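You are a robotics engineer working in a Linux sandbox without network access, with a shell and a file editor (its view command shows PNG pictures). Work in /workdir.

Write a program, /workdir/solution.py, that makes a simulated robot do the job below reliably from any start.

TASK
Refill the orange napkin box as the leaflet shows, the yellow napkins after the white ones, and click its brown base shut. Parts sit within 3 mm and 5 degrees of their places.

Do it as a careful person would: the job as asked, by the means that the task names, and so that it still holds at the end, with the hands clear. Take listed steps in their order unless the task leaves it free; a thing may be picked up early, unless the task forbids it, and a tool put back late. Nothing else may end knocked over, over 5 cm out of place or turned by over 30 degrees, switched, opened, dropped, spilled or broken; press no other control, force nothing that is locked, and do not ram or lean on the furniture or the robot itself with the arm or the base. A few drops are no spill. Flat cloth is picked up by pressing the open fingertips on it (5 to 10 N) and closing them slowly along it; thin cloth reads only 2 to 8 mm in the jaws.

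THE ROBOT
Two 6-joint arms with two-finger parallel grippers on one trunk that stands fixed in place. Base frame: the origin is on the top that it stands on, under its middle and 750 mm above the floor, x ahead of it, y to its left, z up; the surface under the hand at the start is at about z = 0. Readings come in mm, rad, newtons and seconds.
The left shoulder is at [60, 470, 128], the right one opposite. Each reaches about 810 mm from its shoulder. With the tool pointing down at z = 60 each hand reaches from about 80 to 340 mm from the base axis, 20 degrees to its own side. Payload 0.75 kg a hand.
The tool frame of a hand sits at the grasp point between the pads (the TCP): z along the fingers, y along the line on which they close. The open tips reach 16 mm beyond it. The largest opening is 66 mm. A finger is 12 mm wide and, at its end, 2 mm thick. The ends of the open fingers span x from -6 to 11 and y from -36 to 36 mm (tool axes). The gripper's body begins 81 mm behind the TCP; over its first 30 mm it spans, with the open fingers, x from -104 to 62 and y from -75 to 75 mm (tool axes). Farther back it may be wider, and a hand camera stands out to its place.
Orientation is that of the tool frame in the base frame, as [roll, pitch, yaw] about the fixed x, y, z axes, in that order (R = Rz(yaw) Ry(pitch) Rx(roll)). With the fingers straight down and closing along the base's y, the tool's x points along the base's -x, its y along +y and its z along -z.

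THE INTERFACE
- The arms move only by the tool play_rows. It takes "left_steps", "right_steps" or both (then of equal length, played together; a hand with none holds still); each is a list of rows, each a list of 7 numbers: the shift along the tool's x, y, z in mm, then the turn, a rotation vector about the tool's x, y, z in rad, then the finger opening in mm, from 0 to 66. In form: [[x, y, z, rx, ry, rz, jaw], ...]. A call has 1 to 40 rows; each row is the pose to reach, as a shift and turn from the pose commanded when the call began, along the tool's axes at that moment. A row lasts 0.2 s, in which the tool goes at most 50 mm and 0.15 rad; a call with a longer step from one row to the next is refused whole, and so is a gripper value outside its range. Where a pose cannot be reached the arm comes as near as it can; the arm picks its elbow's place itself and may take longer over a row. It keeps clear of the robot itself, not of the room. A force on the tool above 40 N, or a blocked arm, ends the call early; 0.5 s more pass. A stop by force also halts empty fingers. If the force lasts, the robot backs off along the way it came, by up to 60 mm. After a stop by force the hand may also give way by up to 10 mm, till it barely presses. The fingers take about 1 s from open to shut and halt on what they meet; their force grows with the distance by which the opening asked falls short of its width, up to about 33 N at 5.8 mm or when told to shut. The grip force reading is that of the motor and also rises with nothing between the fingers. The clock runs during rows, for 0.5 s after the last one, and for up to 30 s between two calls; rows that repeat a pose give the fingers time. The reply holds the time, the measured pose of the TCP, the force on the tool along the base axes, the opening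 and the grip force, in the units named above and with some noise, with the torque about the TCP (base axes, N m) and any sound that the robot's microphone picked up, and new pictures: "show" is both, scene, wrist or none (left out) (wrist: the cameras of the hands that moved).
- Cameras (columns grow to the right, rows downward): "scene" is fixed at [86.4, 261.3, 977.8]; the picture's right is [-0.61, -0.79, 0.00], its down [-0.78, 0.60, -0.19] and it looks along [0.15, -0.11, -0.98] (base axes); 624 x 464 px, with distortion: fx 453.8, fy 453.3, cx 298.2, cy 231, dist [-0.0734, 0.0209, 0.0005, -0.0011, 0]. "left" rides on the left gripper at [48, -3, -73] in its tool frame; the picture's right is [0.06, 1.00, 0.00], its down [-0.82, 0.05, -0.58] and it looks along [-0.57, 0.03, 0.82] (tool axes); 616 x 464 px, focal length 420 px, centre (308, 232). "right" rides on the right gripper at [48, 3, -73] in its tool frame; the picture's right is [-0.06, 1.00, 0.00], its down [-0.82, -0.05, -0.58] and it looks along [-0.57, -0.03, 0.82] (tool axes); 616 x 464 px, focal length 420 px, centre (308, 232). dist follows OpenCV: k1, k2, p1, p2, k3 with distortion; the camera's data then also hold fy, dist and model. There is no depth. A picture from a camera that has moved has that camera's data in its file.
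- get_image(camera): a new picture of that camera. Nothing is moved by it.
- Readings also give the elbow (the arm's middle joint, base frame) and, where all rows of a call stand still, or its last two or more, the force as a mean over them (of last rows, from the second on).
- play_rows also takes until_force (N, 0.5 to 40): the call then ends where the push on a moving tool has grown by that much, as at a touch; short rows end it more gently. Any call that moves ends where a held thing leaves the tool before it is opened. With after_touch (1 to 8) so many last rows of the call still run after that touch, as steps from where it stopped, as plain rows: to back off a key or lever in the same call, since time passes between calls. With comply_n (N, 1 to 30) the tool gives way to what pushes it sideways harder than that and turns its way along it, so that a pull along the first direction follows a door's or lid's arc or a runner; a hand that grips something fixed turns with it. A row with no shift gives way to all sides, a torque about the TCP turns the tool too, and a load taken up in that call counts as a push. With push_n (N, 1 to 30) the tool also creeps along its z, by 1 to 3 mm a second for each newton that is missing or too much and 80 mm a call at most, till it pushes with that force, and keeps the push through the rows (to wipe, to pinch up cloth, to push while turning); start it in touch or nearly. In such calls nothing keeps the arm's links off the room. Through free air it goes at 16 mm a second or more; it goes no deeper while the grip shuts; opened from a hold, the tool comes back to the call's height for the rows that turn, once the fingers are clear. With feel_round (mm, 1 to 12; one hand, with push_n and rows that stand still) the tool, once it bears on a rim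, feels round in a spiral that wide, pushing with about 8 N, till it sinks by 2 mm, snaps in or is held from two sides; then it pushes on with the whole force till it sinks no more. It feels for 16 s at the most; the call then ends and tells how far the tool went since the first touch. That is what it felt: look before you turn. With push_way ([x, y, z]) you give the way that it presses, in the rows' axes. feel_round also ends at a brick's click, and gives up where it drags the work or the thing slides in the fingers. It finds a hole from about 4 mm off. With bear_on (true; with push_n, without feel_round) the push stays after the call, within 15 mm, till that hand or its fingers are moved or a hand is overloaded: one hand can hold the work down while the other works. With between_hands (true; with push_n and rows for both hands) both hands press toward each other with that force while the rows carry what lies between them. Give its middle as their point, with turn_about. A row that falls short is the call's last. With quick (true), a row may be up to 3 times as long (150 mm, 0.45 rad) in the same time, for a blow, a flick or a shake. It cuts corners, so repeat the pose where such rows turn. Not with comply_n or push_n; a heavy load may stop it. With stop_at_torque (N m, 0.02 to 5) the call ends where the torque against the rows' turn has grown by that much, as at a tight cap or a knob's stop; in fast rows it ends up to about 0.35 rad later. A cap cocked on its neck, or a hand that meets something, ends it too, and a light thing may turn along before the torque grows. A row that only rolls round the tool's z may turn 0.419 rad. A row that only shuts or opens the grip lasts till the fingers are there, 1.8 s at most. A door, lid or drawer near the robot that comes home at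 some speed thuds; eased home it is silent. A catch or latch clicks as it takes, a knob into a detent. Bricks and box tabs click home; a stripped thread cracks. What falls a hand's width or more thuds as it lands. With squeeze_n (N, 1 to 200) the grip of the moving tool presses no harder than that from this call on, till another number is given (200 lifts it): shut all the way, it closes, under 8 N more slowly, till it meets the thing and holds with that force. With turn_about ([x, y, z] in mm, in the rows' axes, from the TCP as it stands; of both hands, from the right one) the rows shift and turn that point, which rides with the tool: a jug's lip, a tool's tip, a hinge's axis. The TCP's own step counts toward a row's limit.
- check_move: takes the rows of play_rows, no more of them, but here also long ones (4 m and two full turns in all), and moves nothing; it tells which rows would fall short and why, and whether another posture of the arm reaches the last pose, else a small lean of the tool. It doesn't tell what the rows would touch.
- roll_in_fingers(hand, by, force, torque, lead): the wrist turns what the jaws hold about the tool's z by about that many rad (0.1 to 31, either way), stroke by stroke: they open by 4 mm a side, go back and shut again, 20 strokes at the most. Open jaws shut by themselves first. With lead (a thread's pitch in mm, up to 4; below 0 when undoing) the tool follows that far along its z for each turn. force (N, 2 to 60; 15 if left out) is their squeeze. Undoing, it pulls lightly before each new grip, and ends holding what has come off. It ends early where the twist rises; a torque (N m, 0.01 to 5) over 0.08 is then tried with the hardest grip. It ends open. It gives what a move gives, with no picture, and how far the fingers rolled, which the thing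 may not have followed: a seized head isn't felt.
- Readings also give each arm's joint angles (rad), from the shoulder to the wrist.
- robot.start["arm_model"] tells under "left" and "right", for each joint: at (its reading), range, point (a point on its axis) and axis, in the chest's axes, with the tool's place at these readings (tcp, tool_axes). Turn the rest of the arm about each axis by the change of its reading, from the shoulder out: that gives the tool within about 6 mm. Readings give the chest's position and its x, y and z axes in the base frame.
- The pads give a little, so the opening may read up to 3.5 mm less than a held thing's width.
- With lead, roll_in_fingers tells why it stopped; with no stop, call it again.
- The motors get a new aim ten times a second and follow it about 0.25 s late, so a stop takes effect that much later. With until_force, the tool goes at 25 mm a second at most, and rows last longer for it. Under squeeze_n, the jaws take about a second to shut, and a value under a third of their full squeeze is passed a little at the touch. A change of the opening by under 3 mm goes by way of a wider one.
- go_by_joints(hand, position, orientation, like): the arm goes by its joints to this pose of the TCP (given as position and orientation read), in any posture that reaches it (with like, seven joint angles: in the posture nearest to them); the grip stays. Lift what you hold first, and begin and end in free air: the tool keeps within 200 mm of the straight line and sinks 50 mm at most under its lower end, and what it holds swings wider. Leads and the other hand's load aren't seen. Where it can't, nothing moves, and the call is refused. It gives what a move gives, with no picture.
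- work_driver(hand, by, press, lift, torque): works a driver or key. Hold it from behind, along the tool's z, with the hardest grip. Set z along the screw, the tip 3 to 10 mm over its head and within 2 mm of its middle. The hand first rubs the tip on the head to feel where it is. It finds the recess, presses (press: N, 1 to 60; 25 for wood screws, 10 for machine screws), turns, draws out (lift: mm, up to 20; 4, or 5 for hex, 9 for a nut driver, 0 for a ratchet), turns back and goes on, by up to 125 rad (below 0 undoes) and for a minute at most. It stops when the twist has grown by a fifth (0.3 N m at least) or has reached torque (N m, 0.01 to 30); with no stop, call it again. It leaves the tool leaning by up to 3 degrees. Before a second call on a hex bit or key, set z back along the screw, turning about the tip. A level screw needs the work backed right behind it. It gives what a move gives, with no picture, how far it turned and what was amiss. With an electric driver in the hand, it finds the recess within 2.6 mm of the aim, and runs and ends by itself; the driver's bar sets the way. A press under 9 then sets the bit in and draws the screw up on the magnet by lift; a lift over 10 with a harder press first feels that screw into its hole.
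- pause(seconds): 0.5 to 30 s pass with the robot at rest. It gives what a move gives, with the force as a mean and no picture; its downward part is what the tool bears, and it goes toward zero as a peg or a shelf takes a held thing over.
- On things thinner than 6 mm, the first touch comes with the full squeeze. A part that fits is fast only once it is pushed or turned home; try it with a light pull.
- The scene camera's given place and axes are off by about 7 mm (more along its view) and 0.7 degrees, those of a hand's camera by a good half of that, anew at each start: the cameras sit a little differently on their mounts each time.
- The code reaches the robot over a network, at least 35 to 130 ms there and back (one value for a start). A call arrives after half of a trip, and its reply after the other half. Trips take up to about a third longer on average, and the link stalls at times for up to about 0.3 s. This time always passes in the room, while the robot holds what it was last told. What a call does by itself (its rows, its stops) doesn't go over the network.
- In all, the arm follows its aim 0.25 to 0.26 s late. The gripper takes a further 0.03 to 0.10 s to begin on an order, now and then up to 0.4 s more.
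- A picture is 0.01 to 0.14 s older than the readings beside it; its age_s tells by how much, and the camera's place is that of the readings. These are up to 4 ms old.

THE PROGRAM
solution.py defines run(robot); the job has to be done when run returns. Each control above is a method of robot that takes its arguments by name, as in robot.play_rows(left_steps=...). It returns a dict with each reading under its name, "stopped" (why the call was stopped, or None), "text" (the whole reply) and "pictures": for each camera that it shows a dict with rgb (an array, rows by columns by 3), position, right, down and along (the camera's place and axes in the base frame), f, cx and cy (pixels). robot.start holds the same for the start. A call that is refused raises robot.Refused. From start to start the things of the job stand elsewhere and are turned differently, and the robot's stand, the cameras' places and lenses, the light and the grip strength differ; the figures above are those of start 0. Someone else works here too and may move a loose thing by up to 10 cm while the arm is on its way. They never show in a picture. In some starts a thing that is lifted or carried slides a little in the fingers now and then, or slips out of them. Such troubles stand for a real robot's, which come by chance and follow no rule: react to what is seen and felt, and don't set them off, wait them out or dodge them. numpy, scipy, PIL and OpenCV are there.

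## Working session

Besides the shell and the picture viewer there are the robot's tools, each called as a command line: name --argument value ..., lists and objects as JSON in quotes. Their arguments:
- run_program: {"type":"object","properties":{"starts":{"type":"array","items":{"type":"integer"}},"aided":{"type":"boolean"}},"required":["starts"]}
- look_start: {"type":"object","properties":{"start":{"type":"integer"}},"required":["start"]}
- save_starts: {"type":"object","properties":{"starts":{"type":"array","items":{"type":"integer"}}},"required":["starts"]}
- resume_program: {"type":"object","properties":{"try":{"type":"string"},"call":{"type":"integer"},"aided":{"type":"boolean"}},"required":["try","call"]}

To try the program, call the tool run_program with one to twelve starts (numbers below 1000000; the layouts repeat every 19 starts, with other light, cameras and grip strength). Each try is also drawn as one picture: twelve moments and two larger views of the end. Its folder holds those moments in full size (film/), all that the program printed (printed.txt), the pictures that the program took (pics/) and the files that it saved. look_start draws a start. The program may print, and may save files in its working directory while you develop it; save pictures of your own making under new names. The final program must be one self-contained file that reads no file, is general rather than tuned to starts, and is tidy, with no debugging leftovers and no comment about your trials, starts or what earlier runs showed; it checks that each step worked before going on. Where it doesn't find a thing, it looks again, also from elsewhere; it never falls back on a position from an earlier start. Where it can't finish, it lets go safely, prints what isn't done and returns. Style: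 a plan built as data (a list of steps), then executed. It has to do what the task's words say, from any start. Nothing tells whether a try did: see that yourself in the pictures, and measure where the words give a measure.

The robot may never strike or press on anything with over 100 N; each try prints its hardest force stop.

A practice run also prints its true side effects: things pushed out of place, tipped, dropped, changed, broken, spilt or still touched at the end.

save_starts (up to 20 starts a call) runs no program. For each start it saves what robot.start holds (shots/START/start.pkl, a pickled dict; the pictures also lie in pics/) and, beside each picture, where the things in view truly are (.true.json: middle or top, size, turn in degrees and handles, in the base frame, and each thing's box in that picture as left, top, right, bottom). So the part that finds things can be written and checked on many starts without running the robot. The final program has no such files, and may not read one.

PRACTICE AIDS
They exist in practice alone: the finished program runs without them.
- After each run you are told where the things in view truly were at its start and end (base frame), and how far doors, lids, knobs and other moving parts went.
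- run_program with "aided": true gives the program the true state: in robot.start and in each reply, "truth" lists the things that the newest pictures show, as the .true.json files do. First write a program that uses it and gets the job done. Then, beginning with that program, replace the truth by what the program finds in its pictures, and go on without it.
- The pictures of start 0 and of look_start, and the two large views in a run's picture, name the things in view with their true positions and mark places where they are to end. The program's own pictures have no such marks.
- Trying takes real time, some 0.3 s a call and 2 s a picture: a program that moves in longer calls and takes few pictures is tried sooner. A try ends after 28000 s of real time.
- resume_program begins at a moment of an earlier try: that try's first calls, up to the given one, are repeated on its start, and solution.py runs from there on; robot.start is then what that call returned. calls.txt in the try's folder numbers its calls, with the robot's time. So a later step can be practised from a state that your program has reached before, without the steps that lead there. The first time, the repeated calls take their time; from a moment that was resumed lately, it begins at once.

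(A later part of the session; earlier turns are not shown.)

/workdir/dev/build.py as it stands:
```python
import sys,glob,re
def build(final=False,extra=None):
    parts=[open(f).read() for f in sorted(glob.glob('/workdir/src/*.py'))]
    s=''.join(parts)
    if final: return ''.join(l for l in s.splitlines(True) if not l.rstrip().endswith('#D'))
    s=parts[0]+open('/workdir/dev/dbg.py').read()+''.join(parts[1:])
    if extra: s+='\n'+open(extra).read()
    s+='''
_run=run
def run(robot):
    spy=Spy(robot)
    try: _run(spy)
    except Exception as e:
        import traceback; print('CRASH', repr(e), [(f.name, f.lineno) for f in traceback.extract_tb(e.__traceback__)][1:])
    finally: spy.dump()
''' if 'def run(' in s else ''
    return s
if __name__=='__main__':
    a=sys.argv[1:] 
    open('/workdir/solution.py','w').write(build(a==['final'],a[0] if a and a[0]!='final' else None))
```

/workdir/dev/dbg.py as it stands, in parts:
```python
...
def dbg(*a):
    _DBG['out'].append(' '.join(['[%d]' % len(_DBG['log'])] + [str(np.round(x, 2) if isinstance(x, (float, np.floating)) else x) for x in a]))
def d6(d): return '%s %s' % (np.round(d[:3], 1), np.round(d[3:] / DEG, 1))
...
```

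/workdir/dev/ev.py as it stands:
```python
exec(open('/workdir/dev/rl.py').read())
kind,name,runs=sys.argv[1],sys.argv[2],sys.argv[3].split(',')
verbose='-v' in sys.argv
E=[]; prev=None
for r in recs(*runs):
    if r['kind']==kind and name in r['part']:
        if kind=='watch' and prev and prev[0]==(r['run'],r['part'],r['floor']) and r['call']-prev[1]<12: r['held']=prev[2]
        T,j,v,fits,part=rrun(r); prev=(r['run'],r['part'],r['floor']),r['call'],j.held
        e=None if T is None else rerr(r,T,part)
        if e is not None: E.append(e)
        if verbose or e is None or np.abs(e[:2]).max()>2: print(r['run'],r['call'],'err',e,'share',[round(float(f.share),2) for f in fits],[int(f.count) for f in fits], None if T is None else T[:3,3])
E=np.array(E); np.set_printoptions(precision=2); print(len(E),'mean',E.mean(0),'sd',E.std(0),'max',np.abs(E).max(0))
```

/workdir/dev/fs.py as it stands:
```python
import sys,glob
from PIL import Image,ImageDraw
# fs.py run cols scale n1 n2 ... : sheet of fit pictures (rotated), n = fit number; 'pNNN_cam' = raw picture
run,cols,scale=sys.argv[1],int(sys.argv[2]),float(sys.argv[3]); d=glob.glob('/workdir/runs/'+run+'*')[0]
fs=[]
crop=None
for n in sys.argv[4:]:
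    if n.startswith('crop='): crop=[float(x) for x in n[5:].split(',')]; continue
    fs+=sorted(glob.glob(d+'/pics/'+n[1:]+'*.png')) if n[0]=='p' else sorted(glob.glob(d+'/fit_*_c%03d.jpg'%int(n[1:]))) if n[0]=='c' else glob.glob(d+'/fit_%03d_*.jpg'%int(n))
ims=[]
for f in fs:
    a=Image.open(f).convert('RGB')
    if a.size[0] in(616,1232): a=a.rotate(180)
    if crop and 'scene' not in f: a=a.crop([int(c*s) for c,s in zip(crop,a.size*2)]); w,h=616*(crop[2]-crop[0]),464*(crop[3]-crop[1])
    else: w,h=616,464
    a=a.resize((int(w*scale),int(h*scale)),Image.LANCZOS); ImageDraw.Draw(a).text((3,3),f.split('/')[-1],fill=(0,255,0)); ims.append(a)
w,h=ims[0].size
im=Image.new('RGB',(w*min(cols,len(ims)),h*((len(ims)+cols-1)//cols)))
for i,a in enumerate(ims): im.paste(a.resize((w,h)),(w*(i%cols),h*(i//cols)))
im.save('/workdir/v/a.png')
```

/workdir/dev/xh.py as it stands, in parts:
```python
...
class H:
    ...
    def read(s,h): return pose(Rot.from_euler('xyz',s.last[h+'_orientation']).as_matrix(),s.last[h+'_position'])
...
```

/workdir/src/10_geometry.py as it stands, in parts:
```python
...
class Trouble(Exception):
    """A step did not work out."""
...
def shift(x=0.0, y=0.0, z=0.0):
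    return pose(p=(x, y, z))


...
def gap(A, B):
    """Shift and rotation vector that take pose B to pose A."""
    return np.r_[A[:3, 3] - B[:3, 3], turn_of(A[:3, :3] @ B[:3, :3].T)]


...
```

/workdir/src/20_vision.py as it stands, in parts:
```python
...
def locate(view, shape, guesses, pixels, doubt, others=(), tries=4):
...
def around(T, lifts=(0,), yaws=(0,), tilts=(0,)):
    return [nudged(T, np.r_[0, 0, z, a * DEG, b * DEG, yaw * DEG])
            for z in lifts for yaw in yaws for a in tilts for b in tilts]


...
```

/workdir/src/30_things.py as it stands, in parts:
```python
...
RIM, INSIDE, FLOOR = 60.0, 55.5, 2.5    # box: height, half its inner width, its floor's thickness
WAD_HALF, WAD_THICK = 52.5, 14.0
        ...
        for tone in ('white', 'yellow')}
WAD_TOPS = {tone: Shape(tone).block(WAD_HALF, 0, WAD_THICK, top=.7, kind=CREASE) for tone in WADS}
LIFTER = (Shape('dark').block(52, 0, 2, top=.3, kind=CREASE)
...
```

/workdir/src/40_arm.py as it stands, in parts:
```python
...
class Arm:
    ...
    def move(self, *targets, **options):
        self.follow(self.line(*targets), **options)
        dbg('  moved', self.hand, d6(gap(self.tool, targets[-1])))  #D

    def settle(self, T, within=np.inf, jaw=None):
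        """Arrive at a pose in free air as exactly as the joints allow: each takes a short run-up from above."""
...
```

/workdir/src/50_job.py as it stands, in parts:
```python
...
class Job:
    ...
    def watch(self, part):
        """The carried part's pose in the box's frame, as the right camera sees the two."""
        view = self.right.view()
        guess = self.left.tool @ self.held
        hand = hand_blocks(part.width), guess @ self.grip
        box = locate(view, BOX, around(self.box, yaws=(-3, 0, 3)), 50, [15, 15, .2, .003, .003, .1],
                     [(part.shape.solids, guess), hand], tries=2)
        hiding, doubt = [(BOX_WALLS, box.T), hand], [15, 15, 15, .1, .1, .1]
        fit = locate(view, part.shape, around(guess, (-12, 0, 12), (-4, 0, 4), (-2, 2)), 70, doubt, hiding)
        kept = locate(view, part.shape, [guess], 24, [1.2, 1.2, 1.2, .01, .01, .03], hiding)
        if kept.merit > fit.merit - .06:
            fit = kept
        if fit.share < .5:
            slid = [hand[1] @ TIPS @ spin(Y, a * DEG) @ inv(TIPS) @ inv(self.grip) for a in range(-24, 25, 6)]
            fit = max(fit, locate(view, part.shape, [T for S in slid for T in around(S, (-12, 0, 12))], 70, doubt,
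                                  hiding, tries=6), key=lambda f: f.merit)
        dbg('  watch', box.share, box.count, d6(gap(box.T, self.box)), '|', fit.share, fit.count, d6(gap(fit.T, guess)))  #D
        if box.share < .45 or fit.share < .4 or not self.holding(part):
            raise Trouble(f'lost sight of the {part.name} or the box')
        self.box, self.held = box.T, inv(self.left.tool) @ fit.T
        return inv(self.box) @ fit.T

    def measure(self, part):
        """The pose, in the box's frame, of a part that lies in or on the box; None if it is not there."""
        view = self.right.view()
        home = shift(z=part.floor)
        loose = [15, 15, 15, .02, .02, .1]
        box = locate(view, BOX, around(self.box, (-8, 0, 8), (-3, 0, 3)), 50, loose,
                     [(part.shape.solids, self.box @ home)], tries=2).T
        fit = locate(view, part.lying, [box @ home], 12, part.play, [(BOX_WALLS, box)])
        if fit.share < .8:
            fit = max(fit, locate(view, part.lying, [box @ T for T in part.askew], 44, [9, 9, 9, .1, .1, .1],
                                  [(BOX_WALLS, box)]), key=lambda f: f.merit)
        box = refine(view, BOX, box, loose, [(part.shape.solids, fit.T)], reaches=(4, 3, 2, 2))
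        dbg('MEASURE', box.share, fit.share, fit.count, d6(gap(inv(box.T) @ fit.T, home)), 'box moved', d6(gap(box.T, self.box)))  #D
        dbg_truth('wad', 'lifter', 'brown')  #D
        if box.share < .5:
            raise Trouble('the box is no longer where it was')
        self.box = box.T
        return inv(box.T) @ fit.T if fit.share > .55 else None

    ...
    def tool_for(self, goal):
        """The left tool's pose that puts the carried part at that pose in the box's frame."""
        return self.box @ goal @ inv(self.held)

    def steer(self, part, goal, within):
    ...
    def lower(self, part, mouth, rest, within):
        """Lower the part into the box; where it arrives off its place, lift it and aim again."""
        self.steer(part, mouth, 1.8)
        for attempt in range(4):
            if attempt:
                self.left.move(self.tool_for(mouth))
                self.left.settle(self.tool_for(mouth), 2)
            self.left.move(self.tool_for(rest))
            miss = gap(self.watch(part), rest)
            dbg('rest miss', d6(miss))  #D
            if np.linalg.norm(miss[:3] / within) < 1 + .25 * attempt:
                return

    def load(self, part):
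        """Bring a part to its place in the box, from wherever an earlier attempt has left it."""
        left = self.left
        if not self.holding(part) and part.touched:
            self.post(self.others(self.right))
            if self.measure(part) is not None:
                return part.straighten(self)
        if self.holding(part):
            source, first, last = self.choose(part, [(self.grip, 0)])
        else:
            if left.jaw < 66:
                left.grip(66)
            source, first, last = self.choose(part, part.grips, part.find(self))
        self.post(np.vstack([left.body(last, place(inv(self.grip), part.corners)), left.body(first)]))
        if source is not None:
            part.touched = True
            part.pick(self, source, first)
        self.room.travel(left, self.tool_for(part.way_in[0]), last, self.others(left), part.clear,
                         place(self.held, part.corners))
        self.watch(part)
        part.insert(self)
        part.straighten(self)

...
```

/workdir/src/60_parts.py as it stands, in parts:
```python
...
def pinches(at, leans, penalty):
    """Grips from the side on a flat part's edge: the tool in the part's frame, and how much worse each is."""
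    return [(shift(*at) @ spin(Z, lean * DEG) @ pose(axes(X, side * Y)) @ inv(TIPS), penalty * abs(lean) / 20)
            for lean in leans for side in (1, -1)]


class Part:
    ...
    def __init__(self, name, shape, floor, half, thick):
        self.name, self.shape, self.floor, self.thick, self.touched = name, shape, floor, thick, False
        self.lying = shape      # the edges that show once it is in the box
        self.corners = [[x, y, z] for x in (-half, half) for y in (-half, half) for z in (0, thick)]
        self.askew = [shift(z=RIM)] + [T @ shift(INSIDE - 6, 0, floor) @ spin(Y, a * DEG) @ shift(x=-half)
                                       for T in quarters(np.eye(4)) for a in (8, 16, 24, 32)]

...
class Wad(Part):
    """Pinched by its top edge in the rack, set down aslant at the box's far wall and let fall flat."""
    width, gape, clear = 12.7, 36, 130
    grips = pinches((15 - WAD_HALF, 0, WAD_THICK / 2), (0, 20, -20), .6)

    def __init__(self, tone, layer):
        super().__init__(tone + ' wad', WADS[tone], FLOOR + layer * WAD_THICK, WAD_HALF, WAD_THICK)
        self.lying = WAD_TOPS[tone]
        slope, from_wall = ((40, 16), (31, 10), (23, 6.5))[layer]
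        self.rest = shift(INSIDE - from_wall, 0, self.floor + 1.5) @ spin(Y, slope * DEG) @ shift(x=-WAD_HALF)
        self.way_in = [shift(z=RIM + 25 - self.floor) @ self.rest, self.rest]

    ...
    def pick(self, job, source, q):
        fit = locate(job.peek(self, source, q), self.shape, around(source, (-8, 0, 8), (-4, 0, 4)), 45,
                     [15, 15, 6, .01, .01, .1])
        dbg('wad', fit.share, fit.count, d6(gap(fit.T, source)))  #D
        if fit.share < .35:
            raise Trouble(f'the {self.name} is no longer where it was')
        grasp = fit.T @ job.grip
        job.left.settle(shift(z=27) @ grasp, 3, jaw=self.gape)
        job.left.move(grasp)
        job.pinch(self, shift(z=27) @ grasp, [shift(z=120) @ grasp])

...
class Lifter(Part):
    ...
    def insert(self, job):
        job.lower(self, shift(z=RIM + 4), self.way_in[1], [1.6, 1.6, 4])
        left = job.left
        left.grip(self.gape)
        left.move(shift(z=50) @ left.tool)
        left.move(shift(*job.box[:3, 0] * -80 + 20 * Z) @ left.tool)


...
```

```bash
cd /workdir && grep -E "\] (wad|rack|width) |watch" runs/013_start2/dbg.txt | sed -e 's/\[ */[/g' -e 's/  */ /g' | head -22 | cut -c1-150; ls runs/013_start2/fit_* | tr '\n' ' ' | sed 's/runs.013_start2.fit_//g' | cut -c1-700; python3 dev/fs.py 013_start2 3 0.85 c18 c60 c109 c26 c68 c117
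```

```text
[11] rack 0.55 60.97 [281.7 0.2 59.3]
[18] wad 0.81 89.44 [4. 1.7 -5.2] [-0.7 -0.1 -0.3]
[21] width 13.1
[26] watch 0.93 90.0 [0.2 -0.9 -0. ] [0. 0. -0.2] | 0.86 86.37 [10.4 9.9 -1.3] [1.5 -1.3 -1.1]
[28] watch 0.99 91.0 [0. -0.1 -0. ] [-0. -0. -0.] | 0.9 92.53 [-0.3 -0.7 0.5] [-0. 0.3 0. ]
[30] watch 0.9 96.0 [-0. 0. -0.1] [0. 0. 0.1] | 0.97 64.06 [-0.4 -0.1 -0.5] [0.3 0.3 0.3]
[55] rack 0.63 69.63 [326.5 3.5 61.2]
[61] wad 0.56 59.01 [5.3 3. 3.6] [-0.2 -0.2 -0.8]
[64] width 12.9
[68] watch 0.93 89.0 [-1.2 -2. -0.1] [0. 0. 0.1] | 0.73 74.12 [3.2 1.4 -7.2] [1.2 -1. -0.9]
[70] watch 0.95 86.0 [-0.1 0.1 -0. ] [0. 0. -0.2] | 0.75 76.86 [-4.3 -3. -0.6] [-1. 1.3 -0.8]
[72] watch 0.99 89.0 [0.1 -0.1 -0. ] [0. 0. 0.] | 0.68 69.92 [0.2 -0.3 -0.9] [0.3 0.5 0.4]
[74] watch 0.76 80.0 [-0.7 -1.4 -0.1] [0. 0. -0.1] | 0.98 66.93 [-0.8 -1. 0.8] [-0.8 -1.5 -1.3]
[78] watch 0.76 81.21 [-0.2 -0.7 -0.1] [0. 0. 0.5] | 0.95 65.79 [0.1 -0.6 0.5] [0.1 -0.3 -0.3]
[103] rack 0.95 104.0 [233.4 0.8 55.9]
[109] wad 0.88 97.29 [1.3 1.4 0.3] [-1.1 -0. -0.1]
[112] width 13.1
[117] watch 0.97 91.0 [-0.7 -1.7 -0.1] [0. 0. 0.] | 0.92 94.97 [-7.1 3.5 -10.1] [0.5 0. -0.3]
[119] watch 1.0 90.0 [0.1 -0.1 -0. ] [0. -0. -0.] | 0.97 100.0 [-0.5 -1.3 0.6] [0. 0.3 0.1]
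[121] watch 0.88 91.0 [-2.5 -2.1 -0.1] [0. 0. -0.4] | 1.0 72.0 [-1.5 -2. 1.1] [-0.4 -2.5 -1.4]
[173] width 43.8
[178] watch 1.0 75.0 [-0.1 -0.6 -0.1] [0. -0. 0.1] | 0.82 87.06 [5.6 13.3 1.5] [0.7 0.7 0.3]
001_c000.jpg 002_c000.jpg 003_c000.jpg 004_c000.jpg 005_c005.jpg 006_c008.jpg 007_c011.jpg 008_c015.jpg 009_c018.jpg 010_c026.jpg 011_c028.jpg 012_c030.jpg 013_c034.jpg 014_c044.jpg 015_c051.jpg 016_c055.jpg 017_c058.jpg 018_c061.jpg 019_c068.jpg 020_c070.jpg 021_c072.jpg 022_c074.jpg 023_c078.jpg 024_c082.jpg 025_c092.jpg 026_c099.jpg 027_c103.jpg 028_c106.jpg 029_c109.jpg 030_c117.jpg 031_c119.jpg 032_c121.jpg 033_c125.jpg 034_c135.jpg 035_c142.jpg 036_c149.jpg 037_c156.jpg 038_c160.jpg 039_c165.jpg 040_c168.jpg 041_c178.jpg 042_c180.jpg 043_c182.jpg 044_c184.jpg 045_c186.jpg 046_c188.jpg 047_c198.jpg 048_c203.jpg 049_c206.jpg 050_c208.jpg 051_c210.jpg 052_c214.jpg 053_c220.jpg 054_c223.jp
```

View /workdir/v/a.png

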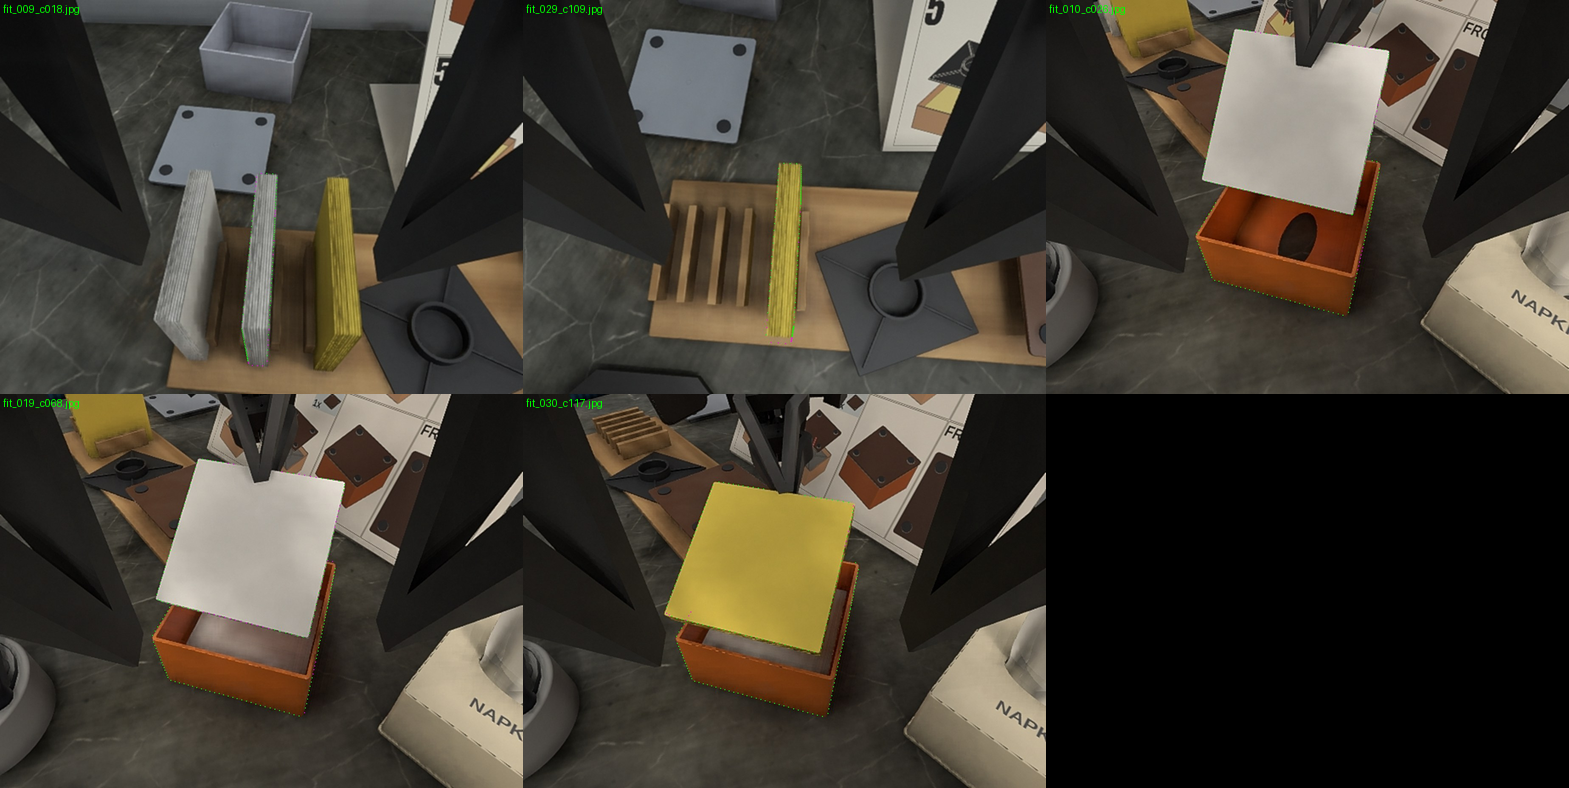

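```bash
cd /workdir && sed -e 's/\[ */[/g' -e 's/  */ /g' runs/013_start2/dbg.txt | awk -F'[][]' '$2>=160 && $2<=212' | grep -v -E "route|truth" | cut -c1-130
```

```text
[160] sight left 0.9 143.92 [-19.4 11.7 0.5] [-0.6 0.7 22.1]
[160] choose 0.74 [27. 5. 118. 20. 75. -141.] [65. 37. 60. 25. 78. -85.] side -144.18
[160] go right 2.9 [98. -13. 118. -23. 67. 64.]
[162] swing right [89. -28. 100. -15. 86. 39.] [1.2 -2.8 -2. -1.2 6.2 -0.8] 330.2
[163] swing right [98. -16. 103. -21. 83. 59.] [-5.7 -15.4 -0.5 6.3 1.6 -6. ] 331.3
[164] settled right [0. -1.5 4.1] [0.7 0.1 -0. ]
[165] sight right 1.0 144.0 [-3.9 6.3 3.6] [0. 0.2 0. ]
[166] swing left [26. 3. 116. 19. 79. -140.] [-3.3 2.2 0.7 2.6 2.9 -2.9] 337.6
[167] settled left [1. 0.6 -0. ] [0.1 0. 0.1]
[168] lifter 0.72 105.74 [5.2 2.4 0.7] [-0.2 -1.1 0.9]
[169] settled left [-2.4 1.5 -4.4] [0.4 0.9 -0.2]
[170] settled left [1.1 -0.5 3. ] [-0.4 -0.4 -0.2]
[171] settled left [0.6 -0.3 1. ] [-0.1 -0.4 0.3]
[172] moved left [-0.3 -0.4 0.4] [-0.3 -0.1 -0. ]
[173] width 43.8
[174] moved left [0.1 0.2 -1. ] [0.3 0.1 -0.3]
[176] swing left [65. 35. 63. 25. 77. -85.] [1. -3.6 2.5 -2.3 -4.1 2.6] 358.7
[177] settled left [0.2 -0.1 -0.6] [0.2 0.1 -0.1]
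[178] watch 1.0 75.0 [-0.1 -0.6 -0.1] [0. -0. 0.1] | 0.82 87.06 [5.6 13.3 1.5] [0.7 0.7 0.3]
[179] settled left [-0.9 0.3 0.9] [-0.2 -0. 0.2]
[180] watch 0.99 115.03 [0.1 0. -0. ] [0. 0. -0.] | 0.68 82.6 [-4.6 -4. 2.1] [-2. 1.8 0.6]
[180] steer miss [6.8 -0.3 3. ] [0.8 -2.7 0.9]
[181] settled left [1. 0.3 1.5] [-0.1 -0.1 0. ]
[182] watch 1.0 115.0 [0. 0.1 -0. ] [0. -0. 0.] | 0.7 75.37 [0.8 1.9 0.5] [1. -1.3 -1.2]
[182] steer miss [-2.7 -0.7 2. ] [0.1 1.7 -1.1]
[183] settled left [-1.1 0.5 -2.5] [0.3 0.1 0. ]
[184] watch 1.0 116.0 [0. 0.1 -0. ] [0. 0. 0.] | 0.62 66.2 [3.5 1.8 -2.8] [0.4 -0.1 0.3]
[184] steer miss [-3.2 -0.4 -5.2] [-0.6 0.4 0.3]
[185] settled left [1. -0.3 2.3] [-0.3 -0.1 0.1]
[186] watch 0.93 106.38 [0. 0. 0.1] [0. 0. -0.] | 0.72 86.2 [-3.7 -2.2 2.1] [0.4 1.6 -0.3]
[186] steer miss [3.8 0.6 4.3] [-1. -1.2 -0.2]
[187] settled left [0.5 -0.9 0.1] [-0.1 -0.1 0. ]
[188] watch 0.97 112.42 [0. 0. 0.1] [0. 0. -0.] | 0.8 80.51 [4.2 2.4 -1.4] [0.4 -2. 0.7]
[188] steer miss [-4.6 1.5 -1.4] [1. 1.8 0.7]
[188] TROUBLE the lifter plate does not come to rest over the box
[189] swing right [98. -14. 118. -23. 67. 64.] [-0.9 2.3 -3.3 1.8 2.4 -2. ] 375.8
[190] swing left [67. 38. 64. 23. 72. -85.] [0.1 0.4 -1. 0.1 1.3 -1.6] 376.6
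[191] moved left [-0.2 -0.3 1.1] [-0.1 -0.1 -0.1]
[191] go left 0.0 [13. -33. 114. -0. 98. 11.]
[193] swing left [13. -33. 114. -0. 98. 11.] [-1. 3.6 -2. 0.9 -7.8 -7.8] 384.9
[194] settled left [-0.2 -0.4 -0.3] [-0.2 -0.2 -0.3]
[194] go right 0.0 [73. -7. 104. -5. 83. -1.]
[195] swing right [86. -25. 111. -14. 75. 32.] [1.1 3.8 -0.5 -2.5 -4.2 2.9] 388.5
[196] swing right [73. -7. 104. -5. 83. -1.] [1.2 -8.5 4.1 -1.7 -8.1 1.4] 389.8
[197] settled right [0.3 -0. 1.2] [0.2 0.1 0. ]
[198] sight right 1.0 144.0 [4.5 -7.9 -4.3] [-0.3 -0.3 -0.2]
[198] STEP lay the lifter plate on the wads
[198] choose 0.57 [13. -33. 114. -0. 98. 11.] [77. 25. 81. -13. 50. 28.] side -54.1
[198] go right 4.97 [45. -11. 114. 13. 69. -70.]
[200] swing right [59. -39. 96. 4. 90. -33.] [-1.7 -0.4 3.8 2. -3.2 -3.4] 396.1
[201] swing right [46. -13. 100. 12. 84. -64.] [-0.6 -8.8 5.4 -0.8 -1.6 1. ] 397.5
[202] settled right [-0.8 -0.8 -0.6] [-0.1 0. -0.1]
[203] sight right 0.99 142.6 [-3.8 -5.8 -5.8] [-0.2 -0.1 0. ]
[204] swing left [77. 28. 77. -13. 52. 27.] [1.2 -2.6 2.9 -1.4 -1.4 3.3] 403.1
[205] settled left [-1.2 -0.2 -1. ] [0. 0. 0.1]
[206] watch 0.92 88.0 [0. -0.2 -0. ] [-0. -0. -0.1] | 0.72 93.47 [18.6 -7.2 -9.6] [0.2 -1.8 3. ]
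[207] settled left [0.7 0.3 0.4] [-0. 0. 0.1]
[208] watch 1.0 89.0 [-0.1 -0. -0. ] [0. -0. -0.] | 0.77 82.55 [0.5 -0.6 -0.2] [-0.9 -0.5 0.1]
[208] steer miss [1. 0.8 0.2] [-0.2 -1. 0.1]
[209] moved left [0.5 0.2 -0.5] [-0.1 -0.1 0.1]
[210] watch 1.0 112.0 [-0. 0. -0.1] [0. -0. -0.] | 0.86 60.09 [-0.4 0.5 0.2] [0.6 0.3 -0.2]
[210] rest miss [-0.4 0.7 -0.2] [0.1 0.6 -0.1]
[212] moved left [-0.7 -0.5 1.9] [-0. 0.1 -0.3]
```

```bash
cd /workdir && python3 - <<'EOF'
p='src/50_job.py'; s=open(p).read()
s=s.replace("part.lying","part.top")
s=s.replace("fit = locate(view, part.shape, around(guess, (-12, 0, 12)","fit = locate(view, part.top, around(guess, (-12, 0, 12)")
s=s.replace("kept = locate(view, part.shape,","kept = locate(view, part.top,")
s=s.replace("locate(view, part.shape, [T for S in slid","locate(view, part.top, [T for S in slid")
a=s.index("        for attempt in range(4):\n            if attempt:"); b=s.index("    def load(")
s=s[:a]+"""        for attempt in range(4):
            self.left.move(self.tool_for(rest), free=False)
            held, miss = self.held, gap(self.watch(part), rest)
            dbg('rest miss', d6(miss))  #D
            on_rim = miss[2] > 7
            if np.linalg.norm(miss[:3] / within) < 1 + .25 * attempt or (attempt == 3 and not on_rim):
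                return
            self.held = held if on_rim else self.held
            self.left.move(self.tool_for(mouth), free=False)
            if on_rim:
                self.steer(part, mouth, 1.5)
            else:
                self.left.settle(self.tool_for(mouth), 2)
        raise Trouble(f'the {part.name} does not go down into the box')

"""+s[b:]
open(p,'w').write(s)
p='src/60_parts.py'; s=open(p).read()
s=s.replace("self.lying = shape      # the edges that show once it is in the box","self.top = shape        # the edges that show clearly over and in the box").replace("self.lying =","self.top =")
s=s.replace("pinches((15 - WAD_HALF","pinches((19 - WAD_HALF")
s=s.replace("job.lower(self, shift(z=RIM + 4), self.way_in[1]","job.lower(self, shift(z=RIM + 7), self.way_in[1]")
s=s.replace("shift(z=27) @ grasp","shift(z=31) @ grasp")
open(p,'w').write(s)
EOF
python3 dev/ev.py watch wad 013; python3 dev/build.py
```

```text
013_start2 70 err [-2.4 -1.1 -2.1 -0.8] share [0.96, 1.0, 0.94] [86, 97, 91] [ 6.   1.5 91.7]
013_start2 74 err [-2.1 -1.1 -3.6 -0.1] share [0.76, 1.0, 1.0] [80, 64, 64] [ 0.7 -0.8 45.4]
013_start2 78 err [-2.4 -0.8 -3.4  0.1] share [0.76, 0.99, 0.98] [81, 64, 64] [ 0.3  0.8 45.6]
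24 mean [-1.23 -0.24 -1.44 -0.11] sd [0.6  0.65 1.01 0.34] max [2.38 1.38 3.58 0.79]
```

```bash
cd /workdir && sed -i 's/WAD_TOPS = {tone: Shape(tone).block(WAD_HALF, 0/WAD_TOPS = {tone: Shape(tone).block(WAD_HALF - .3, 0/' src/30_things.py && python3 dev/ev.py watch wad 013; python3 dev/ev.py measure wad 013; python3 dev/build.py
```

```text
24 mean [-0.26 -0.1  -0.45 -0.11] sd [0.63 0.53 0.98 0.34] max [1.46 1.09 2.4  0.79]
013_start1 56 err None share [1.0, 0.73, 0.81] [144, 48, 45] [ -6.3   2.2 -15. ]
14 mean [-0.16  0.28  0.48  0.12] sd [0.46 0.34 0.06 0.08] max [0.99 1.01 0.64 0.28]
```

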